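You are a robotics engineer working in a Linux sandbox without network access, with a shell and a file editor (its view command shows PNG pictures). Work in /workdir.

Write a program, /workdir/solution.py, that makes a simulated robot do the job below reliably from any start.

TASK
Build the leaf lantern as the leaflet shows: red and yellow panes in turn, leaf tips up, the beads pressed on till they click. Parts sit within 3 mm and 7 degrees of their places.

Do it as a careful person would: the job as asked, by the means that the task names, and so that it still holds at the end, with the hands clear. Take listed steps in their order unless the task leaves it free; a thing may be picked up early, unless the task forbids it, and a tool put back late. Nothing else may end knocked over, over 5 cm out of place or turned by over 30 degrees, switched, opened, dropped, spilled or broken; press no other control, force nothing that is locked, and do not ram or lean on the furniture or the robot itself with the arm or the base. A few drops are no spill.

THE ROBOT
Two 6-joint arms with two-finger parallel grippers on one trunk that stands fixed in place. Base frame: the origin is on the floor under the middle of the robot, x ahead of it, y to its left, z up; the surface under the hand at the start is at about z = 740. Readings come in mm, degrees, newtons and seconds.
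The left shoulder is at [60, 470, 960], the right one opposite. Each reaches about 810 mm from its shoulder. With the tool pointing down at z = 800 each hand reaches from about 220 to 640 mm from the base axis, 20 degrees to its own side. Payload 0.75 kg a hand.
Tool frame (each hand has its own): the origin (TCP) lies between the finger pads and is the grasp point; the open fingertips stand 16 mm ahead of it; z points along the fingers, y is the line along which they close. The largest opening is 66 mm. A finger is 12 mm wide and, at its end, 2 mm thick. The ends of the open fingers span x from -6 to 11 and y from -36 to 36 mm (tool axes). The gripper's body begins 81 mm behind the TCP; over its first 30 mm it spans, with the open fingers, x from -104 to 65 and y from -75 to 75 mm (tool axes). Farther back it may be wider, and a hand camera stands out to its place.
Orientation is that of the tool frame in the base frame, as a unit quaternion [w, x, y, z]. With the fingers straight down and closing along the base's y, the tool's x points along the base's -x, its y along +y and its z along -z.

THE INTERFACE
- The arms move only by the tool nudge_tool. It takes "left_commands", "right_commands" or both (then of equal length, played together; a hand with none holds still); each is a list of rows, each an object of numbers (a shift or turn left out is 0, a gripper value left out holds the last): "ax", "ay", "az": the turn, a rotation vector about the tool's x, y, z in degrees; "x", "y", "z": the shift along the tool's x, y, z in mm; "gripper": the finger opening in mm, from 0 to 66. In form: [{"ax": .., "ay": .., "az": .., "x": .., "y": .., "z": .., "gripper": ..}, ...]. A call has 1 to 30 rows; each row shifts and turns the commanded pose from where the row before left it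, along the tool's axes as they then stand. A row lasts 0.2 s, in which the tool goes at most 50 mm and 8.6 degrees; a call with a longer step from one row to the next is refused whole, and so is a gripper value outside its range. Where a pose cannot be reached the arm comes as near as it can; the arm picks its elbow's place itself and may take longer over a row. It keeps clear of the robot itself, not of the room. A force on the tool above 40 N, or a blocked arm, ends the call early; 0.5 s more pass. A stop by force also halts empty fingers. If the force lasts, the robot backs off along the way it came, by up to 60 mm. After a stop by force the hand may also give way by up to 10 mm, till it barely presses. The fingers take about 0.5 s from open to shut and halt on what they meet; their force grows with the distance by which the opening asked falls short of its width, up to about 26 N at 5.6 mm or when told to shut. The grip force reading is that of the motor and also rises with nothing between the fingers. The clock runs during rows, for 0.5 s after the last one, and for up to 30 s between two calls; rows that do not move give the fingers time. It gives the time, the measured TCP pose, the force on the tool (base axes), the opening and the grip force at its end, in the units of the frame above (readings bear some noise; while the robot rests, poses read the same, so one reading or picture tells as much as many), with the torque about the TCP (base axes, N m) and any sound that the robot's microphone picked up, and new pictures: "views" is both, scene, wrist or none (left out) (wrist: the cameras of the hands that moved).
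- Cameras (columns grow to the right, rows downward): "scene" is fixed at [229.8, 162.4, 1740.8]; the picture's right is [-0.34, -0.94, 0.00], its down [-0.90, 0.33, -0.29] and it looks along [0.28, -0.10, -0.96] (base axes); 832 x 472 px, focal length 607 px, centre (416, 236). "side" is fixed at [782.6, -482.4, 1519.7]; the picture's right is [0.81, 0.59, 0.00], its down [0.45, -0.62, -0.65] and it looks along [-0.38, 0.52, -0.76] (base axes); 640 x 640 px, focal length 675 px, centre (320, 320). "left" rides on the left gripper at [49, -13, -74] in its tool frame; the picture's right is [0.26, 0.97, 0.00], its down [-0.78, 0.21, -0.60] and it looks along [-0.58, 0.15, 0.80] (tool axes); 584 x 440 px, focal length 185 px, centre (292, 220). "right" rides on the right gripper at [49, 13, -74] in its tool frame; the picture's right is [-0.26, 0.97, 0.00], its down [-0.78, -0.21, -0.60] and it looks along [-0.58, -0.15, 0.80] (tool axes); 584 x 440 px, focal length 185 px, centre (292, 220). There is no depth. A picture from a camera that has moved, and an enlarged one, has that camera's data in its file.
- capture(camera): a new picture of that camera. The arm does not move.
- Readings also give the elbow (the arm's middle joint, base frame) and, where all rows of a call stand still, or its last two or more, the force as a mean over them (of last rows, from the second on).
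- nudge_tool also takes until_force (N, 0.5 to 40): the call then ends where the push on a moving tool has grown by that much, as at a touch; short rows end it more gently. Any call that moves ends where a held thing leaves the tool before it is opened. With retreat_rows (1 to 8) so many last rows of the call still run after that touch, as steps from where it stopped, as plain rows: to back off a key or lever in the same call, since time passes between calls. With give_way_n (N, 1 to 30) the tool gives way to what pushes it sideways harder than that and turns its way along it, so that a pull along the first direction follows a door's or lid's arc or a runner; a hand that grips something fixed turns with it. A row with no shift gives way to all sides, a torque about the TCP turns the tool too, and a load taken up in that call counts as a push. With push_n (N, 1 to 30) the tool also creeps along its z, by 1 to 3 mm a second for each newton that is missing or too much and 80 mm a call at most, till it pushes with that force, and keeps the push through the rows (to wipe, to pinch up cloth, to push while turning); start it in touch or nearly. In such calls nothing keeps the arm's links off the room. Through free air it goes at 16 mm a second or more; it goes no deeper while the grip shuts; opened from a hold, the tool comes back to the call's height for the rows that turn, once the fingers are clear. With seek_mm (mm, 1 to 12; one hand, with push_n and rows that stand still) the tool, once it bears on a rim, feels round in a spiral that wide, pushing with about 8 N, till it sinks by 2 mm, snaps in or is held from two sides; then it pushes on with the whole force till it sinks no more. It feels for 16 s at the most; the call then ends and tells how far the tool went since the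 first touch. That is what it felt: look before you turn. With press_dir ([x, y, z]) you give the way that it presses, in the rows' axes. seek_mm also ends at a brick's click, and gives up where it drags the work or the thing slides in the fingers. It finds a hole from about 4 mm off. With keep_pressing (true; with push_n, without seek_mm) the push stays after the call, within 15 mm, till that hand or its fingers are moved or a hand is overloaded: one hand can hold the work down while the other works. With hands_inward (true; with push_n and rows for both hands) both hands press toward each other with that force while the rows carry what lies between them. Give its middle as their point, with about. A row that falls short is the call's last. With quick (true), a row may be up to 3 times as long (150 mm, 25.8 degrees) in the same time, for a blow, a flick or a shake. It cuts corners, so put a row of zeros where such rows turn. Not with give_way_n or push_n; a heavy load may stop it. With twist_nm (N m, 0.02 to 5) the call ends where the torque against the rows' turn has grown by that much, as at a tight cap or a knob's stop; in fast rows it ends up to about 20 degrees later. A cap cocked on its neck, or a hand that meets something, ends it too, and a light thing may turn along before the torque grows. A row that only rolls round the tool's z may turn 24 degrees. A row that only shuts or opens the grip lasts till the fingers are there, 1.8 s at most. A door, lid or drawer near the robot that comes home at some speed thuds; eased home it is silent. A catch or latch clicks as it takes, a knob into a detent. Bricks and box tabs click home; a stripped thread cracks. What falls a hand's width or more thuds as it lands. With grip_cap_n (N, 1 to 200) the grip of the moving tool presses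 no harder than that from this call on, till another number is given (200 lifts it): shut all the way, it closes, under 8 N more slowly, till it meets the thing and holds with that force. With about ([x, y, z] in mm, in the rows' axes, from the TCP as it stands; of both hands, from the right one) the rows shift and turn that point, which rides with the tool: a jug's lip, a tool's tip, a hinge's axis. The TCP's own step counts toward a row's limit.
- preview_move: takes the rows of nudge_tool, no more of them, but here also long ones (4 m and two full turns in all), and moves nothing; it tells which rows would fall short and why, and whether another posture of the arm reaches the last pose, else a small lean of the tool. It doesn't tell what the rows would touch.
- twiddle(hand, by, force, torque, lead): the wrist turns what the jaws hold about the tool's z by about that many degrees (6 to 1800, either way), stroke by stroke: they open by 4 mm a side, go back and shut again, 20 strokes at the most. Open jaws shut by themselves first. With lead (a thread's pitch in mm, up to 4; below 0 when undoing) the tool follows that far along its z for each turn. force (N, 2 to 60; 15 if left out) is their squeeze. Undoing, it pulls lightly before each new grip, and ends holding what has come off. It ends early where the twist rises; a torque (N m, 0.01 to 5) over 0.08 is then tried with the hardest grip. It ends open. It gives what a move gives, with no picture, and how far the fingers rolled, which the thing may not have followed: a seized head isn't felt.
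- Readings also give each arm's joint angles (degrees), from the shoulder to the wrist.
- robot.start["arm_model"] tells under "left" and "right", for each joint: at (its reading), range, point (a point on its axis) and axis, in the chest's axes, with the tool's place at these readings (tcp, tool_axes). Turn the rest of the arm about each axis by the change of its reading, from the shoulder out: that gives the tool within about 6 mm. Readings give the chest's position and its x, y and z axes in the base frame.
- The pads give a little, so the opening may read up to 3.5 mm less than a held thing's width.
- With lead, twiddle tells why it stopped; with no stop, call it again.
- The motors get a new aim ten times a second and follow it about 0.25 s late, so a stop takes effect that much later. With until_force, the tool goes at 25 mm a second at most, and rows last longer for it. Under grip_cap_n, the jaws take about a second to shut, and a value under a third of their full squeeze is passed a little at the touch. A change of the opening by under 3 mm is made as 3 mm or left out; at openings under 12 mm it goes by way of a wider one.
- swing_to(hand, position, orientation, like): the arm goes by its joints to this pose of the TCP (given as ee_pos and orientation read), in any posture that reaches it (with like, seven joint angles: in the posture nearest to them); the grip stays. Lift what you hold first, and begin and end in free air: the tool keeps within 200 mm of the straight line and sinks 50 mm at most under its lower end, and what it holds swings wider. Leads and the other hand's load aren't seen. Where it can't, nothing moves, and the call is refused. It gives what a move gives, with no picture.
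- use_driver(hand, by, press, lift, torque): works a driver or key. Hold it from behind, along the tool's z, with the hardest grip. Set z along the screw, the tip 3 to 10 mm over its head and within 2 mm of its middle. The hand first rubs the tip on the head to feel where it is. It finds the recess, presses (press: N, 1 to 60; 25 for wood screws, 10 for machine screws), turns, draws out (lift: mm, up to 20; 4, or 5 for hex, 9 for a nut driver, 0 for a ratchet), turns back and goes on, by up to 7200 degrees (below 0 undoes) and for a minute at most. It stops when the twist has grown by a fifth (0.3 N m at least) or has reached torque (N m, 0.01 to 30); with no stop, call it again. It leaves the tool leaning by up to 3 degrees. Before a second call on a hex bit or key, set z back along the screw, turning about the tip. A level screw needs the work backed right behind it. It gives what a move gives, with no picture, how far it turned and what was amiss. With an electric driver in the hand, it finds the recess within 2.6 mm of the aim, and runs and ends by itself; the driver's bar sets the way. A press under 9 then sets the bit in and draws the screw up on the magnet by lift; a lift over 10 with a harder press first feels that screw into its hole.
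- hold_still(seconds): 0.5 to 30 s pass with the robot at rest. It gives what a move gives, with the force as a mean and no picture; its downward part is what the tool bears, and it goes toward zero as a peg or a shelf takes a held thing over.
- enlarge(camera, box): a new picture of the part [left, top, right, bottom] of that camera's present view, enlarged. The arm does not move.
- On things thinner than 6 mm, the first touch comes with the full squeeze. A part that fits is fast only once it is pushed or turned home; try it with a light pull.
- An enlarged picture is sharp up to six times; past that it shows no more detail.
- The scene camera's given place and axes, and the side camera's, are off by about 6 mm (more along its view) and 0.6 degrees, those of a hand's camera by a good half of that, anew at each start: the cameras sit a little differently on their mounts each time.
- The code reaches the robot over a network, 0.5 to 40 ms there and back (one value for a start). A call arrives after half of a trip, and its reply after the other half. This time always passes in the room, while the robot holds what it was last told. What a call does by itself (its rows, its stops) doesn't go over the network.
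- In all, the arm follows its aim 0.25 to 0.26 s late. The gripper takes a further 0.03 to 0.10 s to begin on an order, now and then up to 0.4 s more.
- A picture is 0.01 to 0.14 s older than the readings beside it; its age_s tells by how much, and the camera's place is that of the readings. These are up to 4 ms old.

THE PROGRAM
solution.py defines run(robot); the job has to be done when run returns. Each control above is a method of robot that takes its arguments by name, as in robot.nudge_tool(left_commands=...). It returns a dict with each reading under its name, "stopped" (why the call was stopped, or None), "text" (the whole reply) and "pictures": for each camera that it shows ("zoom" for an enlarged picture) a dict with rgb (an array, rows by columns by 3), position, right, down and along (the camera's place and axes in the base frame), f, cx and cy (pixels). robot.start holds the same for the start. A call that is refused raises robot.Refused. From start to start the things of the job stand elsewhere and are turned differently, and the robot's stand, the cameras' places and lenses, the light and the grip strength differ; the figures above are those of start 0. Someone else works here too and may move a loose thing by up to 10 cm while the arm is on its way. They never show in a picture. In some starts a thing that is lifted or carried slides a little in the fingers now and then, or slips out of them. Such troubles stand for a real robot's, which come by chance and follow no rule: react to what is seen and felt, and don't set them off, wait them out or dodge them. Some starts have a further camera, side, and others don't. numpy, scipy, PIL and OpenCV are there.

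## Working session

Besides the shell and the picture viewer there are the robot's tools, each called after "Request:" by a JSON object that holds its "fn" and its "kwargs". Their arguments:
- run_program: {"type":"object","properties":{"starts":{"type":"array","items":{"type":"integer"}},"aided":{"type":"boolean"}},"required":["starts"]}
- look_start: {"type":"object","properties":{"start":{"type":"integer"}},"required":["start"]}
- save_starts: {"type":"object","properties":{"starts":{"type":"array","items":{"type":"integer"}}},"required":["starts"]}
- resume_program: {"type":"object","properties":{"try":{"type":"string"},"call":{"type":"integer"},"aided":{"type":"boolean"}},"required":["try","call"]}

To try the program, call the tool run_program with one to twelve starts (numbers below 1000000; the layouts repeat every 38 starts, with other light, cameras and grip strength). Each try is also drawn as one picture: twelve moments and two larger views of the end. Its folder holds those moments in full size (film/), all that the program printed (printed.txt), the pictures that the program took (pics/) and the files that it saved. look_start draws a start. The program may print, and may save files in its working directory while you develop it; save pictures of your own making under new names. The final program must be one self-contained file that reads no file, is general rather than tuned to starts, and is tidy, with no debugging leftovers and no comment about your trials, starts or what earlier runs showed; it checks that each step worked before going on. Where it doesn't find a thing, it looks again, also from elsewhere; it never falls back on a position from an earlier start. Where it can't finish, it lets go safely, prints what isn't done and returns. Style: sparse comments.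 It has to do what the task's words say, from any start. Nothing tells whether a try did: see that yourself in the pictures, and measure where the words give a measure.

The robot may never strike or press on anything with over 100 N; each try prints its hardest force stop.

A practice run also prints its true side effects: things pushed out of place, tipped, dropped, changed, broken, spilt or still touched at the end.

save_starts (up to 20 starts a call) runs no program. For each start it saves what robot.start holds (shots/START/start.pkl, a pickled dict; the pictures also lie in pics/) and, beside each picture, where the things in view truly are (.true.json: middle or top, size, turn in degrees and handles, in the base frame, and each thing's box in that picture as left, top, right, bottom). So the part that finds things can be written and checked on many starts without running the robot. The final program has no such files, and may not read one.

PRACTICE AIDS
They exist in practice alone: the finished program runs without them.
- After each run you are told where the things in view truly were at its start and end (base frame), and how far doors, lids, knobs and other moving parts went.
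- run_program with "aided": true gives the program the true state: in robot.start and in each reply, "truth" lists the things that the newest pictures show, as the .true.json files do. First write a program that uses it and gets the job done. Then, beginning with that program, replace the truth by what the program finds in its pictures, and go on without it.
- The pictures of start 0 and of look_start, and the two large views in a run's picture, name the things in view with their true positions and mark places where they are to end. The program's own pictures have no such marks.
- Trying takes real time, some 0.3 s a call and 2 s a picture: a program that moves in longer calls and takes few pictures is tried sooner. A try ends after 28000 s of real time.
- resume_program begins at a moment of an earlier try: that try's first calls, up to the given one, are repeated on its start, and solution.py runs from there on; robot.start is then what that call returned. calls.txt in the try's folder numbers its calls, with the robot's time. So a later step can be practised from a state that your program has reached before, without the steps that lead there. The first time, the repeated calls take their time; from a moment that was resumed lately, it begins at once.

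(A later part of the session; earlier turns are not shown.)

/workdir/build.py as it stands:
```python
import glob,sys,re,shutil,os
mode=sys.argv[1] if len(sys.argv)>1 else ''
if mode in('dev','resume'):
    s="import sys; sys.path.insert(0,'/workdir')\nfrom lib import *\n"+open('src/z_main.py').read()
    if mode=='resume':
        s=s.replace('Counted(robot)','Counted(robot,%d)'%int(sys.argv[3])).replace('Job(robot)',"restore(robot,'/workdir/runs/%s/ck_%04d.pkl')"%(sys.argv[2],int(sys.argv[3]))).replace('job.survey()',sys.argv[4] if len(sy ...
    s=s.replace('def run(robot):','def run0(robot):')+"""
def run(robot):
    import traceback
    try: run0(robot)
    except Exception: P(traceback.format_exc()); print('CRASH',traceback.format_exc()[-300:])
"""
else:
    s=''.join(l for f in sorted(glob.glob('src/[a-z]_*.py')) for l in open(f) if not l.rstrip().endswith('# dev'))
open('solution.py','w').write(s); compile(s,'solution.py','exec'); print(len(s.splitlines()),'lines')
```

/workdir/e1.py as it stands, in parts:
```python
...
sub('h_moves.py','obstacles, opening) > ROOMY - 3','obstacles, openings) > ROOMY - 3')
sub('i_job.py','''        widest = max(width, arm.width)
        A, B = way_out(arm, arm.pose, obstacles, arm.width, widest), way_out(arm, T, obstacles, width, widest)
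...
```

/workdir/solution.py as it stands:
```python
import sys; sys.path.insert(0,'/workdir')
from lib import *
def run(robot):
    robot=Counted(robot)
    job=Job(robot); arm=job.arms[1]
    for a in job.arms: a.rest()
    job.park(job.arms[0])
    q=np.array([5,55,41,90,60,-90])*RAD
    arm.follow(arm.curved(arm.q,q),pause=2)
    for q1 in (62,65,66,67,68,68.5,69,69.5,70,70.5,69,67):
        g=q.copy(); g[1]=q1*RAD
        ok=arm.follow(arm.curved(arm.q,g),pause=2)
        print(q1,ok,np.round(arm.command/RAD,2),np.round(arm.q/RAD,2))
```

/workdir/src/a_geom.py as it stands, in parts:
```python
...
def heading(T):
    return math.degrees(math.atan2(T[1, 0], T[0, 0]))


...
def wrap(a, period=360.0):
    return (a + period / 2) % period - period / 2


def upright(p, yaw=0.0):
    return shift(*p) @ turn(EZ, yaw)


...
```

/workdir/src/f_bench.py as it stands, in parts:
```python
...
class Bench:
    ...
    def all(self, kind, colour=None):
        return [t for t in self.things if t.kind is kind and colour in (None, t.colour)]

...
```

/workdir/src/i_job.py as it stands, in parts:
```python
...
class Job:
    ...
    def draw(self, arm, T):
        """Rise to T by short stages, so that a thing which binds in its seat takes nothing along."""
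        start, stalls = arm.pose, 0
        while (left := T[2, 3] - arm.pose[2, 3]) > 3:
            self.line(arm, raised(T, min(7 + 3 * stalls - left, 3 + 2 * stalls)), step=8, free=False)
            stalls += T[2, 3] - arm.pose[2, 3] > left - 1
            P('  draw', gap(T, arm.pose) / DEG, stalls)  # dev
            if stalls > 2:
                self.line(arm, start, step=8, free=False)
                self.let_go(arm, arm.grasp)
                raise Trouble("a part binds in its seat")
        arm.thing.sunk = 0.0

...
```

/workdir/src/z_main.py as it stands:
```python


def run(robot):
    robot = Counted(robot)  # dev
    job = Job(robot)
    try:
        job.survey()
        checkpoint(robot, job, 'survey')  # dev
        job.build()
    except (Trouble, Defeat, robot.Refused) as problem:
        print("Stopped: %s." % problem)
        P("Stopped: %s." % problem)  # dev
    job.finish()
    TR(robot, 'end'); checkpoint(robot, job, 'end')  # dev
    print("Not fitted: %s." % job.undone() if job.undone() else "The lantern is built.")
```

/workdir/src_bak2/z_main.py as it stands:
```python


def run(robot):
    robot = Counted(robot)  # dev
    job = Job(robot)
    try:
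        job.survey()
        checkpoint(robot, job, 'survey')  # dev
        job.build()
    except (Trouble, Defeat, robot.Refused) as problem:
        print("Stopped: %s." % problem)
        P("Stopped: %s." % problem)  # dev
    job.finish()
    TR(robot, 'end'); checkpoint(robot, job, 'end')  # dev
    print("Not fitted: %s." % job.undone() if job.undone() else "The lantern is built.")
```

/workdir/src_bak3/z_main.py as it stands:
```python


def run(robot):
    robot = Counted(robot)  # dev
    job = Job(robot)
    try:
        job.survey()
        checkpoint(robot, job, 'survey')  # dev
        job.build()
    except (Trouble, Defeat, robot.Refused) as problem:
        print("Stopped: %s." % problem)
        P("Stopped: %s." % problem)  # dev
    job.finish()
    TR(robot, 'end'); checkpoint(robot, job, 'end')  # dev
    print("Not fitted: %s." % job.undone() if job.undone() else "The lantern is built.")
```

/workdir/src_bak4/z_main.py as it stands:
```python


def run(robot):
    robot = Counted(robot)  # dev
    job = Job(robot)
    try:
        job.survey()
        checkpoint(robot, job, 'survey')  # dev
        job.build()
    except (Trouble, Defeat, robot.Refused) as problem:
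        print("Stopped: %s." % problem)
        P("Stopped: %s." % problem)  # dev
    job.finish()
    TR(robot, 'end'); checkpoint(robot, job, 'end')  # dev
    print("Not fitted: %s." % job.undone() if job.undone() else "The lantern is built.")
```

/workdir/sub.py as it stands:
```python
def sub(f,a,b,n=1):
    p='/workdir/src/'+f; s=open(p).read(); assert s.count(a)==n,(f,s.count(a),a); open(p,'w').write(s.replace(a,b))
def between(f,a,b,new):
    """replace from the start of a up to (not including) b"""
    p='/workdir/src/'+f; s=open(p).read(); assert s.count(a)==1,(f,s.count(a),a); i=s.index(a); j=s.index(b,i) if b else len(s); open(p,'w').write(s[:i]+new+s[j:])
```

View /workdir/pics/m.png

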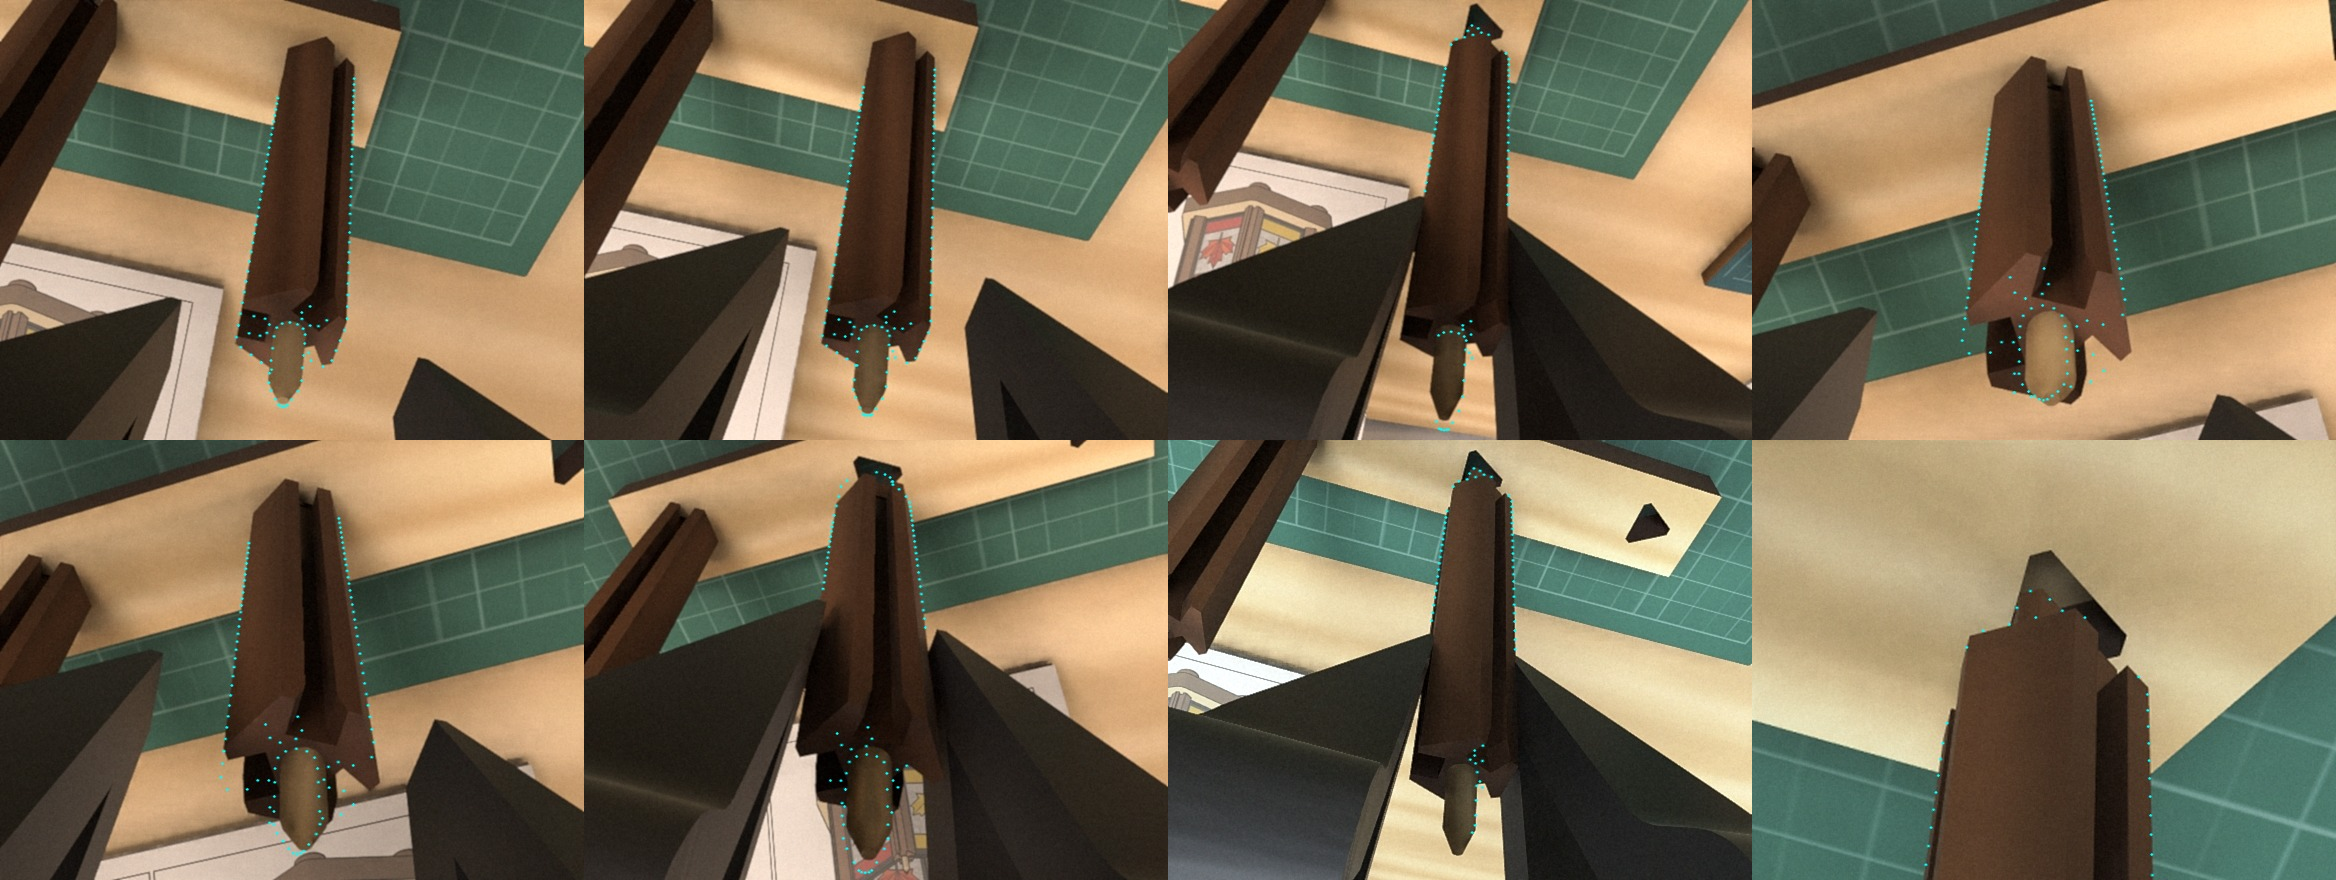

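```bash
cd /workdir; cat src/f_bench.py; grep -E 'cand post' runs/026_start44/log.txt; cat t25.py
```

```text
# ---------------------------------------------------------------- the bench

# A way for a thing to rest. Its cues are colours (None for a pane's own) at heights, each with a radius;
# good is the share of its outline that has to show.
Posture = collections.namedtuple("Posture", "pose cues yaws good", defaults=[0.42])
ON_SIDE, OVER = turn(EY, -90), turn(EY, 180)
ALL_ROUND, SIXTH = range(0, 360, 30), range(0, 60, 15)
POSTURES = {
    BASE: [Posture(np.eye(4), [("wood", BASE_TOP, 35)], SIXTH)],
    POST: [Posture(shift(z=1), [("brown", z, 3) for z in (30, 55, 80, 100)], (0, 30))],
    ROOF: [Posture(np.eye(4), [("brown", 17, 6), ("brown", 29, 6), ("wood", ROOF_THICK, 25)], SIXTH)],
    LIGHT: [Posture(np.eye(4), [("white", 17, 9)], [0])],
    PANE: [Posture(np.eye(4), [(None, z, 3) for z in (40, 50, 75)], range(0, 180, 30))],
    BEAD: [Posture(np.eye(4), [("orange", 6, 4)], [0], 0.33)],
}


def nearest_views(views, point, most=6):
    views = [v for v in views if v.shows(v.project(point))]
    return sorted(views, key=lambda v: np.linalg.norm(v.T[:3, 3] - point) / v.f)[:most]


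def groove_heading(views, post):
    """A standing post's heading, from the three notches in its top."""
    pts, total = post.T[:3, 3] + ring(6, POST_TOP, 72), np.zeros(72)
    for view in nearest_views(views, pts.mean(0), 8):
        px, eye = view.project(pts), view.T[:3, 3]
        shown = view.shows(px) & ~hidden(eye, pts, post.solids[2:], 0.7)
        if shown.mean() > 0.6:
            tone = tones(view.colours(px[None])[0])
            odd = np.minimum(np.linalg.norm(tone - np.median(tone[shown], 0), axis=1), 0.6)
            total += shown * (odd - odd[shown].mean()) * (view.f / np.linalg.norm(eye - pts[0])) ** 2
    return np.angle(total @ np.exp(15j * RAD * np.arange(72))) / 3 / RAD - 60


def hollowness(views, bead, height, outward):
    """How much darker the middle of a bead's end is than its rim, by each view that faces it, and how squarely."""
    for view in views:
        pts = apply(bead.T, np.r_[ring(1.2, height, 12), ring(4.3, height, 12)])
        facing = outward * bead.T[:3, 2] @ unit(view.T[:3, 3] - pts.mean(0))
        if facing > 0.25 and view.shows(view.project(pts)).all():
            light = tones(view.colours(view.project(pts)[None])[0])[:, 2]
            yield np.median(light[12:]) - np.median(light[:12]), facing


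class Bench:
    """What is known of the mat and the things on it."""

    def __init__(self, views, trunk):
        xs, ys = np.arange(150, 800, 3.0), np.arange(-700, 800, 3.0)
        labels, count = ndimage.label(ndimage.binary_opening(mosaic(views, "green", 0, xs, ys)[0] > 0.5))
        if not count:
            raise Trouble("the mat was not found")
        i, j = np.nonzero(labels == np.argmax(np.bincount(labels[labels > 0])))
        self.low, self.high = np.array([xs[i.min()], ys[j.min()]]), np.array([xs[i.max()], ys[j.max()]])
        (x0, y0), (x1, y1) = self.low - 2, self.high + 2
        leaflet = np.r_[block((x1 + 10, x1 + 300), (y0, y1), (TABLE,)), block((x1 + 165, x1 + 300), (y0, y1), (270,))]
        self.fixed = trunk + [(Solid(pts), np.eye(4)) for pts in (
            block((x0, x1), (y0, y1), (-60, 0)), block((-400, 900), (-900, 900), (-200, TABLE)), leaflet,
            block((x0, x1 + 100), (y1 + 45, y1 + 700), (TABLE, 40)))]
        self.things = []

    def grounds(self, xy, unsure=0.0):
        """The levels on which a thing may stand there."""
        inside = min((xy[:2] - self.low).min(), (self.high - xy[:2]).min()) + 1
        return [z for z, possible in ((0.0, inside >= -unsure), (TABLE, inside < unsure)) if possible]

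    def spread(self, shares):
        """Two points across the mat at each of these shares of its length."""
        return [np.r_[self.low + (self.high - self.low) * (u, v), 30] for v in shares for u in (0.25, 0.75)]

    def all(self, kind, colour=None):
        return [t for t in self.things if t.kind is kind and colour in (None, t.colour)]

    def solids(self, *but):
        return [s for t in self.things if t not in but for s in t.solids]

    def refit(self, thing, views, shifts, turns, blockers=()):
        middle = shift(*thing.middle)
        found = fit([thing], views, self.solids(thing) + list(blockers), middle, doubt(shifts, turns))
        return found._replace(T=found.T @ inv(middle) @ thing.T)

    def pose_bead(self, bead, views):
        """Fit a bead that may stand either way up or lie; its hole tells its foot. Also how clear that is."""
        centred = shift(z=-BEAD_HIGH / 2)
        bead.T = self.refit(bead, views, (4, 4, 4), (0, 0, 0)).T
        middle = shift(*bead.middle)
        fits = []
        for R in [np.eye(4), OVER] + [turn(EZ, yaw) @ ON_SIDE for yaw in ALL_ROUND]:
            bead.T = middle @ R @ centred
            fits.append(self.refit(bead, views, (1, 1, 1), (9, 9, 9)))
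        bead.T = max(fits, key=lambda f: f.share).T
        votes = [outward * facing * (0.35 - min(darker, 0.7)) for height, outward in ((0, -1), (BEAD_HIGH, 1))
                 for darker, facing in hollowness(views, bead, height, outward)]
        if sum(votes) < 0:
            bead.T = bead.T @ inv(centred) @ OVER @ centred
        found = self.refit(bead, views, (1, 1, 1), (6, 6, 6))
        bead.T = found.T
        axis = found.T[:3, 2]
        steady = EZ * np.sign(axis[2]) if abs(axis[2]) > 0.98 else unit(axis * (1, 1, 0)) if abs(axis[2]) < 0.15 else axis
        middle = bead.middle
        level = min(self.grounds(middle, 8), key=lambda z: abs(z + BEAD_HIGH / 2 - middle[2]))
        if abs(level + BEAD_HIGH / 2 - middle[2]) < 2.5:
            middle[2] = level + BEAD_HIGH / 2
        bead.T = shift(*middle) @ frame(rot(np.cross(axis, steady)) @ found.T[:3, :3]) @ centred
        return found.share, abs(sum(votes))

    def find(self, views, kind, wanted, colour=None):
        """Things of a kind, not known yet, that the views show."""
        xs, ys = (np.arange(a - 80, b + 80, 2.0) for a, b in zip(self.low, self.high))
        region = np.outer((xs > self.low[0] - 50) & (xs < self.high[0] + 15), (ys > self.low[1] - 60) & (ys < self.high[1] + 45))
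        found = []
        for posture in POSTURES[kind]:
            score = np.prod([ndimage.gaussian_filter(mosaic(views, name or colour, z, xs, ys, self.solids())[0], radius / 2)
                             for name, z, radius in posture.cues], 0) ** (1 / len(posture.cues))
            size = posture.cues[0][2]
            score = (score - ndimage.gaussian_filter(score, size * 2)) * region
            for x, y, value in peaks(score, xs, ys, 10 + size, 0.12, 2 * wanted + 5):
                if len(found) == wanted:
                    break
                tries = [Thing(kind, upright((x, y, z), yaw) @ posture.pose, colour)
                         for yaw in posture.yaws for z in self.grounds(np.array([x, y]), 12)]
                near = nearest_views(views, tries[0].middle)
                spread, tilt = 2 + size / 3, 1.5 * (kind is PANE)
                best = max((self.refit(t, near, (spread, spread, 0), (tilt, tilt, 10 * (len(posture.yaws) > 1))) for t in tries),
                           key=lambda f: f.share)
                thing = Thing(kind, best.T, colour)
                if kind is POST and lean(thing.T) < 10:
                    thing.T = upright(thing.T[:3, 3], groove_heading(views, thing))
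                    thing.T = self.refit(thing, near, (0.5, 0.5, 0), (0, 0, 7)).T
                P('   cand',kind.name,x,y,round(value,2),best.T[:3,3],round(heading(thing.T)),round(best.share,2),best.count)  # dev
                if best.share > posture.good and not any(np.linalg.norm(t.middle - thing.middle) < 13 for t in self.things):
                    found.append(thing)
                    self.things.append(thing)
        return found

    def add_holders(self):
        """The racks and stands under the posts and panes. A rack's sockets lie square to its row."""
        posts = self.all(POST)
        for post in posts:
            to = min((p.middle - post.middle for p in posts if p is not post), key=np.linalg.norm, default=EY)
            row, own = math.degrees(math.atan2(to[1], to[0])), heading(post.T)
            post.T = post.origin = upright(post.T[:3, 3], own - wrap(own - row, 30))
            self.things.append(Thing(RACK, upright(post.T[:3, 3], row)))
        self.things += [Thing(STAND, pane.T) for pane in self.all(PANE)]
   cand post 564.0 436.0 0.52 [561.24 431.5    1.  ] -27 0.49 697
   cand post 482.0 434.0 0.5 [481.38 432.86   1.  ] -33 0.57 596
   cand post 558.0 318.0 0.49 [558.78 319.79   1.  ] -35 0.57 706
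   cand post 562.0 380.0 0.48 [559.46 375.12   1.  ] -14 0.52 598
   cand post 480.0 376.0 0.47 [480.6 375.7   1. ] -31 0.51 714
   cand post 480.0 322.0 0.47 [480.26 320.65   1.  ] -30 0.55 723
from lib import *
import re,glob
rows=[]
for d in sorted(glob.glob('runs/02[345]*')):
    L=open(d+'/log.txt').read().split('\n')
    for i,l in enumerate(L):
        if re.match(r'post . from.* 1\.  \].*\[\(.take',l):
            blk=L[i+1:i+16]; n=[int(x.strip()[1:]) for x in blk if x.startswith('    #')]
            nxt=[x for x in blk if x.startswith('post')]; g=[x for x in blk if x.startswith('  grip')]
            if not nxt or not g or len(n)<3: continue
            f=glob.glob(d+'/show/%03d_locate_post.pkl'%n[1])
            if not f: continue
            T=pickle.load(open(f[0],'rb'))[1][0][1]
            z=float(nxt[0].split(']')[0].split()[-1])
            p0=np.array(l.split('[')[1].split(']')[0].split(),float)
            rows.append((abs(wrap(heading(T),30)),d[5:],round(wrap(heading(T),30),1),round(lean(T),1),z,T[:2,3]-p0[:2],g[0][16:]))
for r in sorted(rows,key=lambda r:-r[0])[:28]: print(*r[1:])
print(len(rows),np.std([r[2] for r in rows]))
```

```bash
cd /workdir; python3 - <<'EOF'
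from sub import *
sub('f_bench.py','''        """The racks and stands under the posts and panes. A rack's sockets lie square to its row."""
        posts = self.all(POST)
''','''        """The racks and stands under the posts and panes. The racks' sockets lie alike, and square to their row."""
        posts = self.all(POST)
        common = np.angle(sum(np.exp(3j * RAD * heading(post.T)) for post in posts)) / 3 / RAD
''')
sub('f_bench.py','''            post.T = post.origin = upright(''','''            own = common if abs(wrap(own - common, 120)) < 40 else own
            post.T = post.origin = upright(''')
sub('i_job.py','if stalls > 2:','if stalls > 3:')
EOF
awk '/^bead/{f=1} f' runs/026_start43/log.txt | grep -vE "lantern|hold|draw|probe|locate|watch" | cut -c1-170 | sed 's/ | pa@.*//' | head -120
```

```text
bead 5 from [ 598.31 -260.9    -0.  ] 2.8 [('take', 'r', ((0, 0, 7.9), 0, 30), 0), ('fit', 'r', ((0, 0, 7.9), 0, 30), 0)]
  examine [ 598.18 -260.62    7.9 ] 0 0.68 0.51
    #149
bead 5 from [ 598.18 -260.62    0.  ] 2.8 [('take', 'r', ((0, 0, 7.9), 0, 30), 0), ('fit', 'r', ((0, 0, 7.9), 0, 30), 0)]
    #150
    #151
  grip right 14.1 1.0 [ 0.69 -0.77  0.32  0.27 -0.05 -0.11]
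    #152
bead 5 from [ 598.53 -260.26   12.19] 1.1 [('fit', 'r', ((0, 0, 7.9), 0, 30), 1)]
    #153
    #154
   T  base 482,-10/-90/0
    #155
    #156
   T  base 482,-10/-90/0
  hover [ 0.21  0.4  12.07 -0.05 -0.07 -0.21] 1.01
    #157
    #158
   T  base 482,-10/-90/0
  seen [ 0.7   0.78  1.3   0.08 -0.17 -0.05]
  home [ 0.61  0.41  1.62  0.27 -0.16 -0.02] [6.5 5.7 0.1] 2
click right ((0, 0, 15.8), 0, 30)
    #159
  over 1.01 [-0.05 -0.6   4.7 ]
  press 3 0 [1.26 1.02 3.1 ] 2.9 6.9 -0.1 []
  press 6 0 [0.45 0.57 2.02] 4.8 11.8 1.2 []
  press 9 0 [-0.    0.26  1.78] 3.8 13.4 1.8 []
  press 12 0 [-1.6  -1.48  1.7 ] 0.3 15.4 -0.1 []
  press 15 0 [-3.55 -3.46  1.49] 6.7 19.2 2.5 []
  press 15 -5 [-5.71 -5.22  1.67] 0.1 20.6 -3.1 []
  press 15 5 [-3.45 -3.38  1.97] 1.5 15.4 -0.6 []
  press 15 0 [-3.64 -4.28  1.53] 2.2 19.5 -1.2 []
  press 20 0 [-5.95 -5.64  1.38] 4.7 25.8 -0.0 []
  press 20 -5 [-8.39 -7.71  1.6 ] 3.9 27.3 -2.9 []
  press 20 5 [-5.22 -5.61  1.78] 1.5 19.6 -0.5 []
  press 20 0 [-5.67 -5.91  1.56] 1.0 25.6 -1.9 []
    #160
   T  base 482,-10/-90/0
  check [0. 0. 0. 0. 0. 0.] 0.0 0.0 0
   T  base 482,-10/-90/0
  check [-2.78 -1.94 -1.49  0.63 -1.69 -0.1 ] 0.18 0.65 84
   T  base 482,-10/-90/0
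    #161
  check [-3.45 -2.44 -0.78  0.58 -1.62 -0.84] 0.11 0.41 160
   T  base 482,-10/-90/0
    #162
  TROUBLE the bead is not home
   T  base 482,-10/-90/0
checkpoint 757 trouble cpu 108 {'swi': (2, 0.98), 'nud': (459, 2.59), 'cap': (161, 0.84), 'enl': (135, 0.81)}
bead 5 from [520.95 -31.3  124.22] 2.7 [('take', 'r', ((0, 0, 7.9), 0, 30), 0), ('fit', 'r', ((0, 0, 7.9), 0, 30), 0)]
    #163
    #164
  grip right 14.3 0.43 [ 0.15 -0.31  0.12  0.05 -0.2   0.18]
    #165
bead 5 from [525.94 -29.66 148.31] 1.3 [('fit', 'r', ((0, 0, 7.9), 0, 30), 1)]
    #166
    #167
   T  base 482,-10/-90/0
    #168
    #169
   T  base 482,-10/-90/0
  hover [-0.07  0.44 15.23 -0.48 -0.16 -0.31] 2.7
    #170
    #171
   T  base 482,-10/-90/0
  seen [ 0.62  1.16  1.07  0.11 -0.21  0.08]
  home [ 0.04 -0.36  1.26 -0.08  0.3  -0.21] [-0.1  0.6 -2. ] 4
click right ((0, 0, 15.8), 0, 30)
    #172
  over 0.38 [0.01 0.23 4.45]
  press 3 0 [0.42 0.08 2.68] -1.1 5.9 -2.8 []
  press 6 0 [-1.79 -2.19  1.6 ] 5.8 12.3 -0.9 []
  press 9 0 [-1.97 -2.92  1.59] 2.1 13.7 -1.5 []
  press 12 0 [-5.05 -3.95  1.9 ] -2.3 13.8 -5.2 []
  press 15 0 [-7.01 -6.55  1.88] 2.2 20.6 -5.8 []
  press 15 -5 [-9.19 -9.32  1.94] 10.1 24.2 -4.3 []
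  press 15 5 [-4.19 -3.93  1.66] 2.0 15.1 -1.5 []
  press 15 0 [-4.49 -4.28  1.45] 1.0 19.7 -2.9 []
  press 20 0 [-6.37 -5.63  1.58] 8.5 25.7 0.9 []
  press 20 -5 [-6.5  -6.48  1.29] 7.7 26.7 0.7 []
  !! None heard: snap
  press 20 5 [-2.01 -3.67  0.76] -3.3 17.4 -0.2 ['heard: snap']
    #173
   T  base 481,-10/-90/0
checkpoint 817 bead 5 cpu 110 {'swi': (2, 0.98), 'nud': (503, 2.56), 'cap': (169, 0.82), 'enl': (143, 0.79)}
bead 0 from [ 484.12 -254.92   -0.  ] 3.3 [('take', 'r', ((0, 0, 7.9), 0, 30), 0), ('fit', 'r', ((0, 0, 7.9), 0, 30), 0)]
  examine [ 483.57 -254.09    3.8 ] 0 0.11 0.47
    #174
  TROUBLE the bead is not where it was
   T  base 481,-10/-90/0
checkpoint 823 trouble cpu 116 {'swi': (2, 0.98), 'nud': (505, 2.58), 'cap': (171, 0.82), 'enl': (145, 0.79)}
   cand bead 556.0 -186.0 0.69 [ 556.22 -188.07    0.  ] 0 0.6 202
  search bead []
   T  base 481,-10/-90/0
    #175
bead 0 from [ 556.22 -188.07    0.  ] 3.3 [('take', 'r', ((0, 0, 7.9), 0, 30), 0), ('fit', 'r', ((0, 0, 7.9), 0, 30), 0)]
  examine [ 556.31 -188.12    7.9 ] 0 0.63 0.49
    #176
bead 0 from [ 556.31 -188.12    0.  ] 3.3 [('take', 'r', ((0, 0, 7.9), 0, 30), 0), ('fit', 'r', ((0, 0, 7.9), 0, 30), 0)]
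    #177
    #178
  grip right 14.1 0.37 [-0.05  0.36  0.2  -0.24 -0.13  0.02]
    #179
bead 0 from [ 556.29 -188.15   13.31] 1.5 [('fit', 'r', ((0, 0, 7.9), 0, 30), 1)]
    #180
    #181
   T  base 481,-10/-90/0
    #182
    #183
   T  base 481,-10/-90/0
  hover [-1.51 -0.31  4.53  0.23  0.99  0.19] 6.23
    #184
    #185
   T  base 481,-10/-90/0
  seen [-0.3  -0.61  1.57  0.01  0.12 -0.07]
  home [ 1.26  0.41  2.21  0.17 -0.24 -0.06] [0.6 2.1 0.6] 2
click right ((0, 0, 15.8), 0, 30)
    #186
  over 0.87 [-0.52  0.01  4.52]
  press 3 0 [ 0.4  -0.23  2.44] 2.7 6.3 -0.2 []
```

```bash
cd /workdir; python3 build.py dev; python3 -c "import lib"
```

```text
22 lines
```

Request:
{"fn": "run_program", "kwargs": {"starts": [39,41,52,55,56,57,76,78], "aided": true}}

```text
start 39: the program ran to its end; ended at 1139 s after 957 calls; force stops 0; side effects: none; picture: runs/028_start39/film.png
truly, at the start (base frame, mm): lantern base middle [482.0, 90.0, 763.0], turned -90.0 degrees; electric tea light middle [317.0, 52.0, 768.0], turned -166.0 degrees; grooved post middle [492.0, 370.0, 809.0], turned -90.0 degrees; grooved post middle [492.0, 315.0, 809.0], turned -90.0 degrees; grooved post middle [492.0, 260.0, 809.0], turned -90.0 degrees; grooved post middle [572.0, 370.0, 809.0], turned -90.0 degrees; grooved post middle [572.0, 315.0, 809.0], turned -90.0 degrees; grooved post middle [572.0, 260.0, 809.0], turned -90.0 degrees; red leaf pane middle [463.0, -55.0, 793.0], turned -90.0 degrees; yellow leaf pane middle [568.0, -55.0, 793.0], turned -90.0 degrees; red leaf pane middle [463.0, -140.0, 793.0], turned -90.0 degrees; yellow leaf pane middle [568.0, -140.0, 793.0], turned -90.0 degrees; red leaf pane middle [463.0, -225.0, 793.0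], turned -90.0 degrees; yellow leaf pane middle [568.0, -225.0, 793.0], turned -90.0 degrees; lantern roof middle [377.0, 310.0, 764.0], turned -90.0 degrees; wooden bead middle [329.0, -224.0, 757.0], turned 134.0 degrees
truly, at the end (base frame, mm): lantern base middle [482.0, 90.0, 763.0], turned -90.0 degrees; electric tea light middle [481.0, 91.0, 791.0], turned -153.0 degrees; grooved post middle [481.0, 152.0, 824.0], turned -150.0 degrees; grooved post middle [428.0, 59.0, 824.0], turned -150.0 degrees; grooved post middle [427.0, 121.0, 824.0], turned -90.0 degrees; grooved post middle [535.0, 59.0, 824.0], turned -150.0 degrees; grooved post middle [535.0, 121.0, 824.0], turned -90.0 degrees; grooved post middle [482.0, 28.0, 824.0], turned -90.0 degrees; red leaf pane middle [508.0, 136.0, 822.0], turned -30.0 degrees; yellow leaf pane middle [454.0, 136.0, 822.0], turned -150.0 degrees; red leaf pane middle [428.0, 90.0, 822.0], turned -89.0 degrees; yellow leaf pane middle [454.0, 43.0, 822.0], turned -30.0 degrees; red leaf pane middle [508.0, 43.0, 822.0], turned -150.0 degrees; yellow leaf pane middle [535.0, 90.0, 822.0], turned -89.0 degrees; lantern roof middle [481.0, 90.0, 883.0], turned -90.0 degrees; wooden bead middle [427.0, 121.0, 882.0], turned -15.0 degrees
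The lantern is built.

start 41: the program ran to its end; ended at 1111 s after 1005 calls; force stops 0; side effects: none; picture: runs/028_start41/film.png
truly, at the start (base frame, mm): lantern base middle [482.0, -10.0, 763.0], turned -90.0 degrees; electric tea light middle [344.0, -68.0, 768.0], turned 165.0 degrees; grooved post middle [492.0, 270.0, 809.0], turned -90.0 degrees; grooved post middle [492.0, 215.0, 809.0], turned -90.0 degrees; grooved post middle [492.0, 160.0, 809.0], turned -90.0 degrees; grooved post middle [572.0, 270.0, 809.0], turned -90.0 degrees; grooved post middle [572.0, 215.0, 809.0], turned -90.0 degrees; grooved post middle [572.0, 160.0, 809.0], turned -90.0 degrees; red leaf pane middle [463.0, -155.0, 793.0], turned -90.0 degrees; yellow leaf pane middle [568.0, -155.0, 793.0], turned -90.0 degrees; red leaf pane middle [463.0, -240.0, 793.0], turned -90.0 degrees; yellow leaf pane middle [568.0, -240.0, 793.0], turned -90.0 degrees; red leaf pane middle [463.0, -325.0, 793.0], turned -90.0 degrees; yellow leaf pane middle [568.0, -325.0, 793.0], turned -90.0 degrees; lantern roof middle [368.0, 236.0, 764.0], turned -25.0 degrees; wooden bead middle [300.0, -259.0, 757.0], turned 163.0 degrees
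truly, at the end (base frame, mm): lantern base middle [481.0, -11.0, 763.0], turned -89.0 degrees; electric tea light middle [481.0, -11.0, 791.0], turned 151.0 degrees; grooved post middle [428.0, -43.0, 824.0], turned -149.0 degrees; grooved post middle [427.0, 19.0, 824.0], turned -89.0 degrees; grooved post middle [535.0, -41.0, 824.0], turned 90.0 degrees; grooved post middle [534.0, 21.0, 824.0], turned -90.0 degrees; grooved post middle [480.0, 51.0, 824.0], turned -150.0 degrees; grooved post middle [482.0, -73.0, 824.0], turned -90.0 degrees; red leaf pane middle [455.0, -58.0, 822.0], turned 151.0 degrees; yellow leaf pane middle [508.0, 36.0, 822.0], turned -29.0 degrees; red leaf pane middle [454.0, 35.0, 822.0], turned -150.0 degrees; yellow leaf pane middle [427.0, -12.0, 822.0], turned -89.0 degrees; red leaf pane middle [535.0, -11.0, 822.0], turned -89.0 degrees; yellow leaf pane middle [509.0, -57.0, 822.0], turned -149.0 degrees; lantern roof middle [481.0, -11.0, 884.0], turned 91.0 degrees; wooden bead middle [428.0, -43.0, 882.0], turned -178.0 degrees
The lantern is built.

start 52: the program ran to its end; ended at 1264 s after 1069 calls; force stops 0; side effects: none; picture: runs/028_start52/film.png
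truly, at the start (base frame, mm): lantern base middle [532.0, 40.0, 763.0], turned -90.0 degrees; electric tea light middle [386.0, -16.0, 768.0], turned 79.0 degrees; grooved post middle [542.0, 320.0, 809.0], turned -90.0 degrees; grooved post middle [542.0, 265.0, 809.0], turned -90.0 degrees; grooved post middle [542.0, 210.0, 809.0], turned -90.0 degrees; grooved post middle [622.0, 320.0, 809.0], turned -90.0 degrees; grooved post middle [622.0, 265.0, 809.0], turned -90.0 degrees; grooved post middle [622.0, 210.0, 809.0], turned -90.0 degrees; red leaf pane middle [513.0, -105.0, 793.0], turned -90.0 degrees; yellow leaf pane middle [618.0, -105.0, 793.0], turned -90.0 degrees; red leaf pane middle [513.0, -190.0, 793.0], turned -90.0 degrees; yellow leaf pane middle [618.0, -190.0, 793.0], turned -90.0 degrees; red leaf pane middle [513.0, -275.0, 793.0], turned -90.0 degrees; yellow leaf pane middle [618.0, -275.0, 793.0], turned -90.0 degrees; lantern roof middle [402.0, 268.0, 764.0], turned 35.0 degrees; wooden bead middle [375.0, -282.0, 757.0], turned -17.0 degrees
truly, at the end (base frame, mm): lantern base middle [532.0, 40.0, 763.0], turned -90.0 degrees; electric tea light middle [532.0, 39.0, 791.0], turned 92.0 degrees; grooved post middle [586.0, 8.0, 824.0], turned -31.0 degrees; grooved post middle [479.0, 9.0, 824.0], turned -151.0 degrees; grooved post middle [533.0, 102.0, 824.0], turned -150.0 degrees; grooved post middle [586.0, 70.0, 824.0], turned -91.0 degrees; grooved post middle [532.0, -22.0, 824.0], turned -91.0 degrees; grooved post middle [479.0, 72.0, 824.0], turned -90.0 degrees; red leaf pane middle [560.0, 86.0, 822.0], turned -31.0 degrees; yellow leaf pane middle [505.0, -7.0, 822.0], turned -31.0 degrees; red leaf pane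 middle [479.0, 41.0, 822.0], turned -91.0 degrees; yellow leaf pane middle [506.0, 87.0, 822.0], turned -151.0 degrees; red leaf pane middle [559.0, -7.0, 822.0], turned -150.0 degrees; yellow leaf pane middle [586.0, 40.0, 822.0], turned -91.0 degrees; lantern roof middle [532.0, 40.0, 883.0], turned 150.0 degrees; wooden bead middle [585.0, 8.0, 882.0], turned -162.0 degrees
Stopped: a bead could not be pressed home.
Not fitted: 3 x bead.

start 55: the program ran to its end; ended at 1179 s after 1042 calls; force stops 0; side effects: none; picture: runs/028_start55/film.png
truly, at the start (base frame, mm): lantern base middle [482.0, 90.0, 763.0], turned -90.0 degrees; electric tea light middle [316.0, 47.0, 768.0], turned -154.0 degrees; grooved post middle [492.0, 370.0, 809.0], turned -90.0 degrees; grooved post middle [492.0, 315.0, 809.0], turned -90.0 degrees; grooved post middle [492.0, 260.0, 809.0], turned -90.0 degrees; grooved post middle [572.0, 370.0, 809.0], turned -90.0 degrees; grooved post middle [572.0, 315.0, 809.0], turned -90.0 degrees; grooved post middle [572.0, 260.0, 809.0], turned -90.0 degrees; red leaf pane middle [463.0, -55.0, 793.0], turned -90.0 degrees; yellow leaf pane middle [568.0, -55.0, 793.0], turned -90.0 degrees; red leaf pane middle [463.0, -140.0, 793.0], turned -90.0 degrees; yellow leaf pane middle [568.0, -140.0, 793.0], turned -90.0 degrees; red leaf pane middle [463.0, -225.0, 793.0], turned -90.0 degrees; yellow leaf pane middle [568.0, -225.0, 793.0], turned -90.0 degrees; lantern roof middle [356.0, 304.0, 764.0], turned -149.0 degrees; wooden bead middle [604.0, -226.0, 757.0], turned 164.0 degrees
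truly, at the end (base frame, mm): lantern base middle [482.0, 89.0, 763.0], turned -90.0 degrees; electric tea light middle [483.0, 89.0, 791.0], turned -139.0 degrees; grooved post middle [483.0, 151.0, 824.0], turned -151.0 degrees; grooved post middle [429.0, 58.0, 824.0], turned -150.0 degrees; grooved post middle [429.0, 120.0, 824.0], turned -90.0 degrees; grooved post middle [536.0, 58.0, 824.0], turned -150.0 degrees; grooved post middle [536.0, 120.0, 824.0], turned -90.0 degrees; grooved post middle [482.0, 27.0, 824.0], turned -91.0 degrees; red leaf pane middle [510.0, 136.0, 822.0], turned 150.0 degrees; yellow leaf pane middle [456.0, 136.0, 822.0], turned -150.0 degrees; red leaf pane middle [429.0, 89.0, 822.0], turned -90.0 degrees; yellow leaf pane middle [455.0, 43.0, 822.0], turned -30.0 degrees; red leaf pane middle [509.0, 42.0, 822.0], turned -150.0 degrees; yellow leaf pane middle [536.0, 89.0, 822.0], turned -91.0 degrees; lantern roof middle [482.0, 89.0, 883.0], turned 90.0 degrees; wooden bead middle [429.0, 58.0, 882.0], turned 164.0 degrees
The lantern is built.

start 56: the program ran to its end; ended at 1985 s after 1612 calls; force stops 0; side effects: lantern bead1 is still touched; picture: runs/028_start56/film.png
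truly, at the start (base frame, mm): lantern base middle [482.0, 40.0, 763.0], turned -90.0 degrees; electric tea light middle [326.0, 3.0, 768.0], turned -76.0 degrees; grooved post middle [492.0, 320.0, 809.0], turned -90.0 degrees; grooved post middle [492.0, 265.0, 809.0], turned -90.0 degrees; grooved post middle [492.0, 210.0, 809.0], turned -90.0 degrees; grooved post middle [572.0, 320.0, 809.0], turned -90.0 degrees; grooved post middle [572.0, 265.0, 809.0], turned -90.0 degrees; grooved post middle [572.0, 210.0, 809.0], turned -90.0 degrees; red leaf pane middle [463.0, -105.0, 793.0], turned -90.0 degrees; yellow leaf pane middle [568.0, -105.0, 793.0], turned -90.0 degrees; red leaf pane middle [463.0, -190.0, 793.0], turned -90.0 degrees; yellow leaf pane middle [568.0, -190.0, 793.0], turned -90.0 degrees; red leaf pane middle [463.0, -275.0, 793.0], turned -90.0 degrees; yellow leaf pane middle [568.0, -275.0, 793.0], turned -90.0 degrees; lantern roof middle [367.0, 291.0, 764.0], turned 83.0 degrees; wooden bead middle [513.0, -158.0, 757.0], turned -166.0 degrees
truly, at the end (base frame, mm): lantern base middle [481.0, 43.0, 763.0], turned -89.0 degrees; electric tea light middle [481.0, 43.0, 791.0], turned -59.0 degrees; grooved post middle [429.0, 199.0, 826.0], turned 44.0 degrees; grooved post middle [358.0, 265.0, 782.0], turned -108.0 degrees; grooved post middle [397.0, 253.0, 826.0], turned -67.0 degrees; grooved post middle [421.0, 159.0, 783.0], turned -60.0 degrees; grooved post middle [428.0, 11.0, 824.0], turned -149.0 degrees; grooved post middle [385.0, 205.0, 757.0], turned -57.0 degrees; red leaf pane middle [559.0, 207.0, 764.0], turned 2.0 degrees; yellow leaf pane middle [495.0, 184.0, 762.0], turned -147.0 degrees; red leaf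 pane middle [542.0, 68.0, 779.0], turned -148.0 degrees; yellow leaf pane middle [455.0, -4.0, 822.0], turned -26.0 degrees; red leaf pane middle [430.0, 42.0, 822.0], turned 83.0 degrees; yellow leaf pane middle [609.0, 132.0, 750.0], turned -11.0 degrees; lantern roof middle [345.0, 186.0, 814.0], turned 163.0 degrees; wooden bead middle [378.0, 133.0, 812.0], turned -107.0 degrees
Stopped: a base was not found.
While clearing the hands, the bead slipped out of the fingers.
Not fitted: 1 x bead.

start 57: the program ran to its end; ended at 1116 s after 999 calls; force stops 0; side effects: none; picture: runs/028_start57/film.png
truly, at the start (base frame, mm): lantern base middle [482.0, 90.0, 763.0], turned -90.0 degrees; electric tea light middle [354.0, 34.0, 768.0], turned 106.0 degrees; grooved post middle [492.0, 370.0, 809.0], turned -90.0 degrees; grooved post middle [492.0, 315.0, 809.0], turned -90.0 degrees; grooved post middle [492.0, 260.0, 809.0], turned -90.0 degrees; grooved post middle [572.0, 370.0, 809.0], turned -90.0 degrees; grooved post middle [572.0, 315.0, 809.0], turned -90.0 degrees; grooved post middle [572.0, 260.0, 809.0], turned -90.0 degrees; red leaf pane middle [463.0, -55.0, 793.0], turned -90.0 degrees; yellow leaf pane middle [568.0, -55.0, 793.0], turned -90.0 degrees; red leaf pane middle [463.0, -140.0, 793.0], turned -90.0 degrees; yellow leaf pane middle [568.0, -140.0, 793.0], turned -90.0 degrees; red leaf pane middle [463.0, -225.0, 793.0], turned -90.0 degrees; yellow leaf pane middle [568.0, -225.0, 793.0], turned -90.0 degrees; lantern roof middle [341.0, 289.0, 764.0], turned -143.0 degrees; wooden bead middle [307.0, -269.0, 757.0], turned 15.0 degrees
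truly, at the end (base frame, mm): lantern base middle [481.0, 91.0, 763.0], turned -90.0 degrees; electric tea light middle [480.0, 91.0, 791.0], turned 122.0 degrees; grooved post middle [480.0, 153.0, 824.0], turned -150.0 degrees; grooved post middle [427.0, 59.0, 824.0], turned -150.0 degrees; grooved post middle [427.0, 121.0, 824.0], turned -90.0 degrees; grooved post middle [535.0, 60.0, 824.0], turned -149.0 degrees; grooved post middle [534.0, 122.0, 824.0], turned -90.0 degrees; grooved post middle [481.0, 29.0, 824.0], turned -89.0 degrees; red leaf pane middle [508.0, 137.0, 822.0], turned -29.0 degrees; yellow leaf pane middle [453.0, 137.0, 822.0], turned -149.0 degrees; red leaf pane middle [427.0, 90.0, 822.0], turned -89.0 degrees; yellow leaf pane middle [454.0, 44.0, 822.0], turned -29.0 degrees; red leaf pane middle [508.0, 44.0, 822.0], turned -149.0 degrees; yellow leaf pane middle [535.0, 91.0, 822.0], turned -90.0 degrees; lantern roof middle [481.0, 91.0, 883.0], turned -150.0 degrees; wooden bead middle [480.0, 153.0, 882.0], turned -131.0 degrees
The lantern is built.

start 76: the program ran to its end; ended at 1249 s after 928 calls; force stops 0; side effects: none; picture: runs/028_start76/film.png
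truly, at the start (base frame, mm): lantern base middle [532.0, 90.0, 763.0], turned -90.0 degrees; electric tea light middle [388.0, 157.0, 768.0], turned -38.0 degrees; grooved post middle [542.0, 370.0, 809.0], turned -90.0 degrees; grooved post middle [542.0, 315.0, 809.0], turned -90.0 degrees; grooved post middle [542.0, 260.0, 809.0], turned -90.0 degrees; grooved post middle [622.0, 370.0, 809.0], turned -90.0 degrees; grooved post middle [622.0, 315.0, 809.0], turned -90.0 degrees; grooved post middle [622.0, 260.0, 809.0], turned -90.0 degrees; red leaf pane middle [513.0, -55.0, 793.0], turned -90.0 degrees; yellow leaf pane middle [618.0, -55.0, 793.0], turned -90.0 degrees; red leaf pane middle [513.0, -140.0, 793.0], turned -90.0 degrees; yellow leaf pane middle [618.0, -140.0, 793.0], turned -90.0 degrees; red leaf pane middle [513.0, -225.0, 793.0], turned -90.0 degrees; yellow leaf pane middle [618.0, -225.0, 793.0], turned -90.0 degrees; lantern roof middle [394.0, 308.0, 764.0], turned 81.0 degrees; wooden bead middle [578.0, -216.0, 757.0], turned 69.0 degrees
truly, at the end (base frame, mm): lantern base middle [531.0, 91.0, 763.0], turned -90.0 degrees; electric tea light middle [530.0, 90.0, 791.0], turned 22.0 degrees; grooved post middle [584.0, 60.0, 824.0], turned -30.0 degrees; grooved post middle [531.0, 153.0, 824.0], turned -150.0 degrees; grooved post middle [477.0, 121.0, 824.0], turned -90.0 degrees; grooved post middle [530.0, 29.0, 824.0], turned -90.0 degrees; grooved post middle [477.0, 60.0, 824.0], turned -151.0 degrees; grooved post middle [584.0, 122.0, 824.0], turned -90.0 degrees; red leaf pane middle [558.0, 137.0, 822.0], turned -30.0 degrees; yellow leaf pane middle [504.0, 44.0, 822.0], turned -30.0 degrees; red leaf pane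 middle [477.0, 91.0, 822.0], turned -90.0 degrees; yellow leaf pane middle [584.0, 91.0, 822.0], turned 90.0 degrees; red leaf pane middle [558.0, 44.0, 822.0], turned -150.0 degrees; yellow leaf pane middle [504.0, 137.0, 822.0], turned -150.0 degrees; lantern roof middle [530.0, 91.0, 884.0], turned 150.0 degrees; wooden bead middle [577.0, -216.0, 757.0], turned 69.0 degrees
Stopped: a base was not found.
Not fitted: 6 x bead.

start 78: the program ran to its end; ended at 1105 s after 982 calls; force stops 0; side effects: none; picture: runs/028_start78/film.png
truly, at the start (base frame, mm): lantern base middle [482.0, 140.0, 763.0], turned -90.0 degrees; electric tea light middle [350.0, 74.0, 768.0], turned -34.0 degrees; grooved post middle [492.0, 420.0, 809.0], turned -90.0 degrees; grooved post middle [492.0, 365.0, 809.0], turned -90.0 degrees; grooved post middle [492.0, 310.0, 809.0], turned -90.0 degrees; grooved post middle [572.0, 420.0, 809.0], turned -90.0 degrees; grooved post middle [572.0, 365.0, 809.0], turned -90.0 degrees; grooved post middle [572.0, 310.0, 809.0], turned -90.0 degrees; red leaf pane middle [463.0, -5.0, 793.0], turned -90.0 degrees; yellow leaf pane middle [568.0, -5.0, 793.0], turned -90.0 degrees; red leaf pane middle [463.0, -90.0, 793.0], turned -90.0 degrees; yellow leaf pane middle [568.0, -90.0, 793.0], turned -90.0 degrees; red leaf pane middle [463.0, -175.0, 793.0], turned -90.0 degrees; yellow leaf pane middle [568.0, -175.0, 793.0], turned -90.0 degrees; lantern roof middle [377.0, 360.0, 764.0], turned -90.0 degrees; wooden bead middle [495.0, -73.0, 757.0], turned -22.0 degrees
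truly, at the end (base frame, mm): lantern base middle [482.0, 140.0, 763.0], turned -90.0 degrees; electric tea light middle [482.0, 141.0, 791.0], turned -4.0 degrees; grooved post middle [536.0, 171.0, 824.0], turned -89.0 degrees; grooved post middle [428.0, 171.0, 824.0], turned -89.0 degrees; grooved post middle [428.0, 109.0, 824.0], turned -150.0 degrees; grooved post middle [536.0, 109.0, 824.0], turned -150.0 degrees; grooved post middle [482.0, 202.0, 824.0], turned -150.0 degrees; grooved post middle [482.0, 78.0, 824.0], turned -90.0 degrees; red leaf pane middle [535.0, 140.0, 822.0], turned -90.0 degrees; yellow leaf pane middle [428.0, 140.0, 822.0], turned -90.0 degrees; red leaf pane middle [455.0, 186.0, 822.0], turned 30.0 degrees; yellow leaf pane middle [509.0, 187.0, 822.0], turned -30.0 degrees; red leaf pane middle [455.0, 93.0, 822.0], turned -29.0 degrees; yellow leaf pane middle [509.0, 94.0, 822.0], turned -149.0 degrees; lantern roof middle [482.0, 140.0, 884.0], turned -90.0 degrees; wooden bead middle [428.0, 109.0, 882.0], turned -48.0 degrees
The lantern is built.
```

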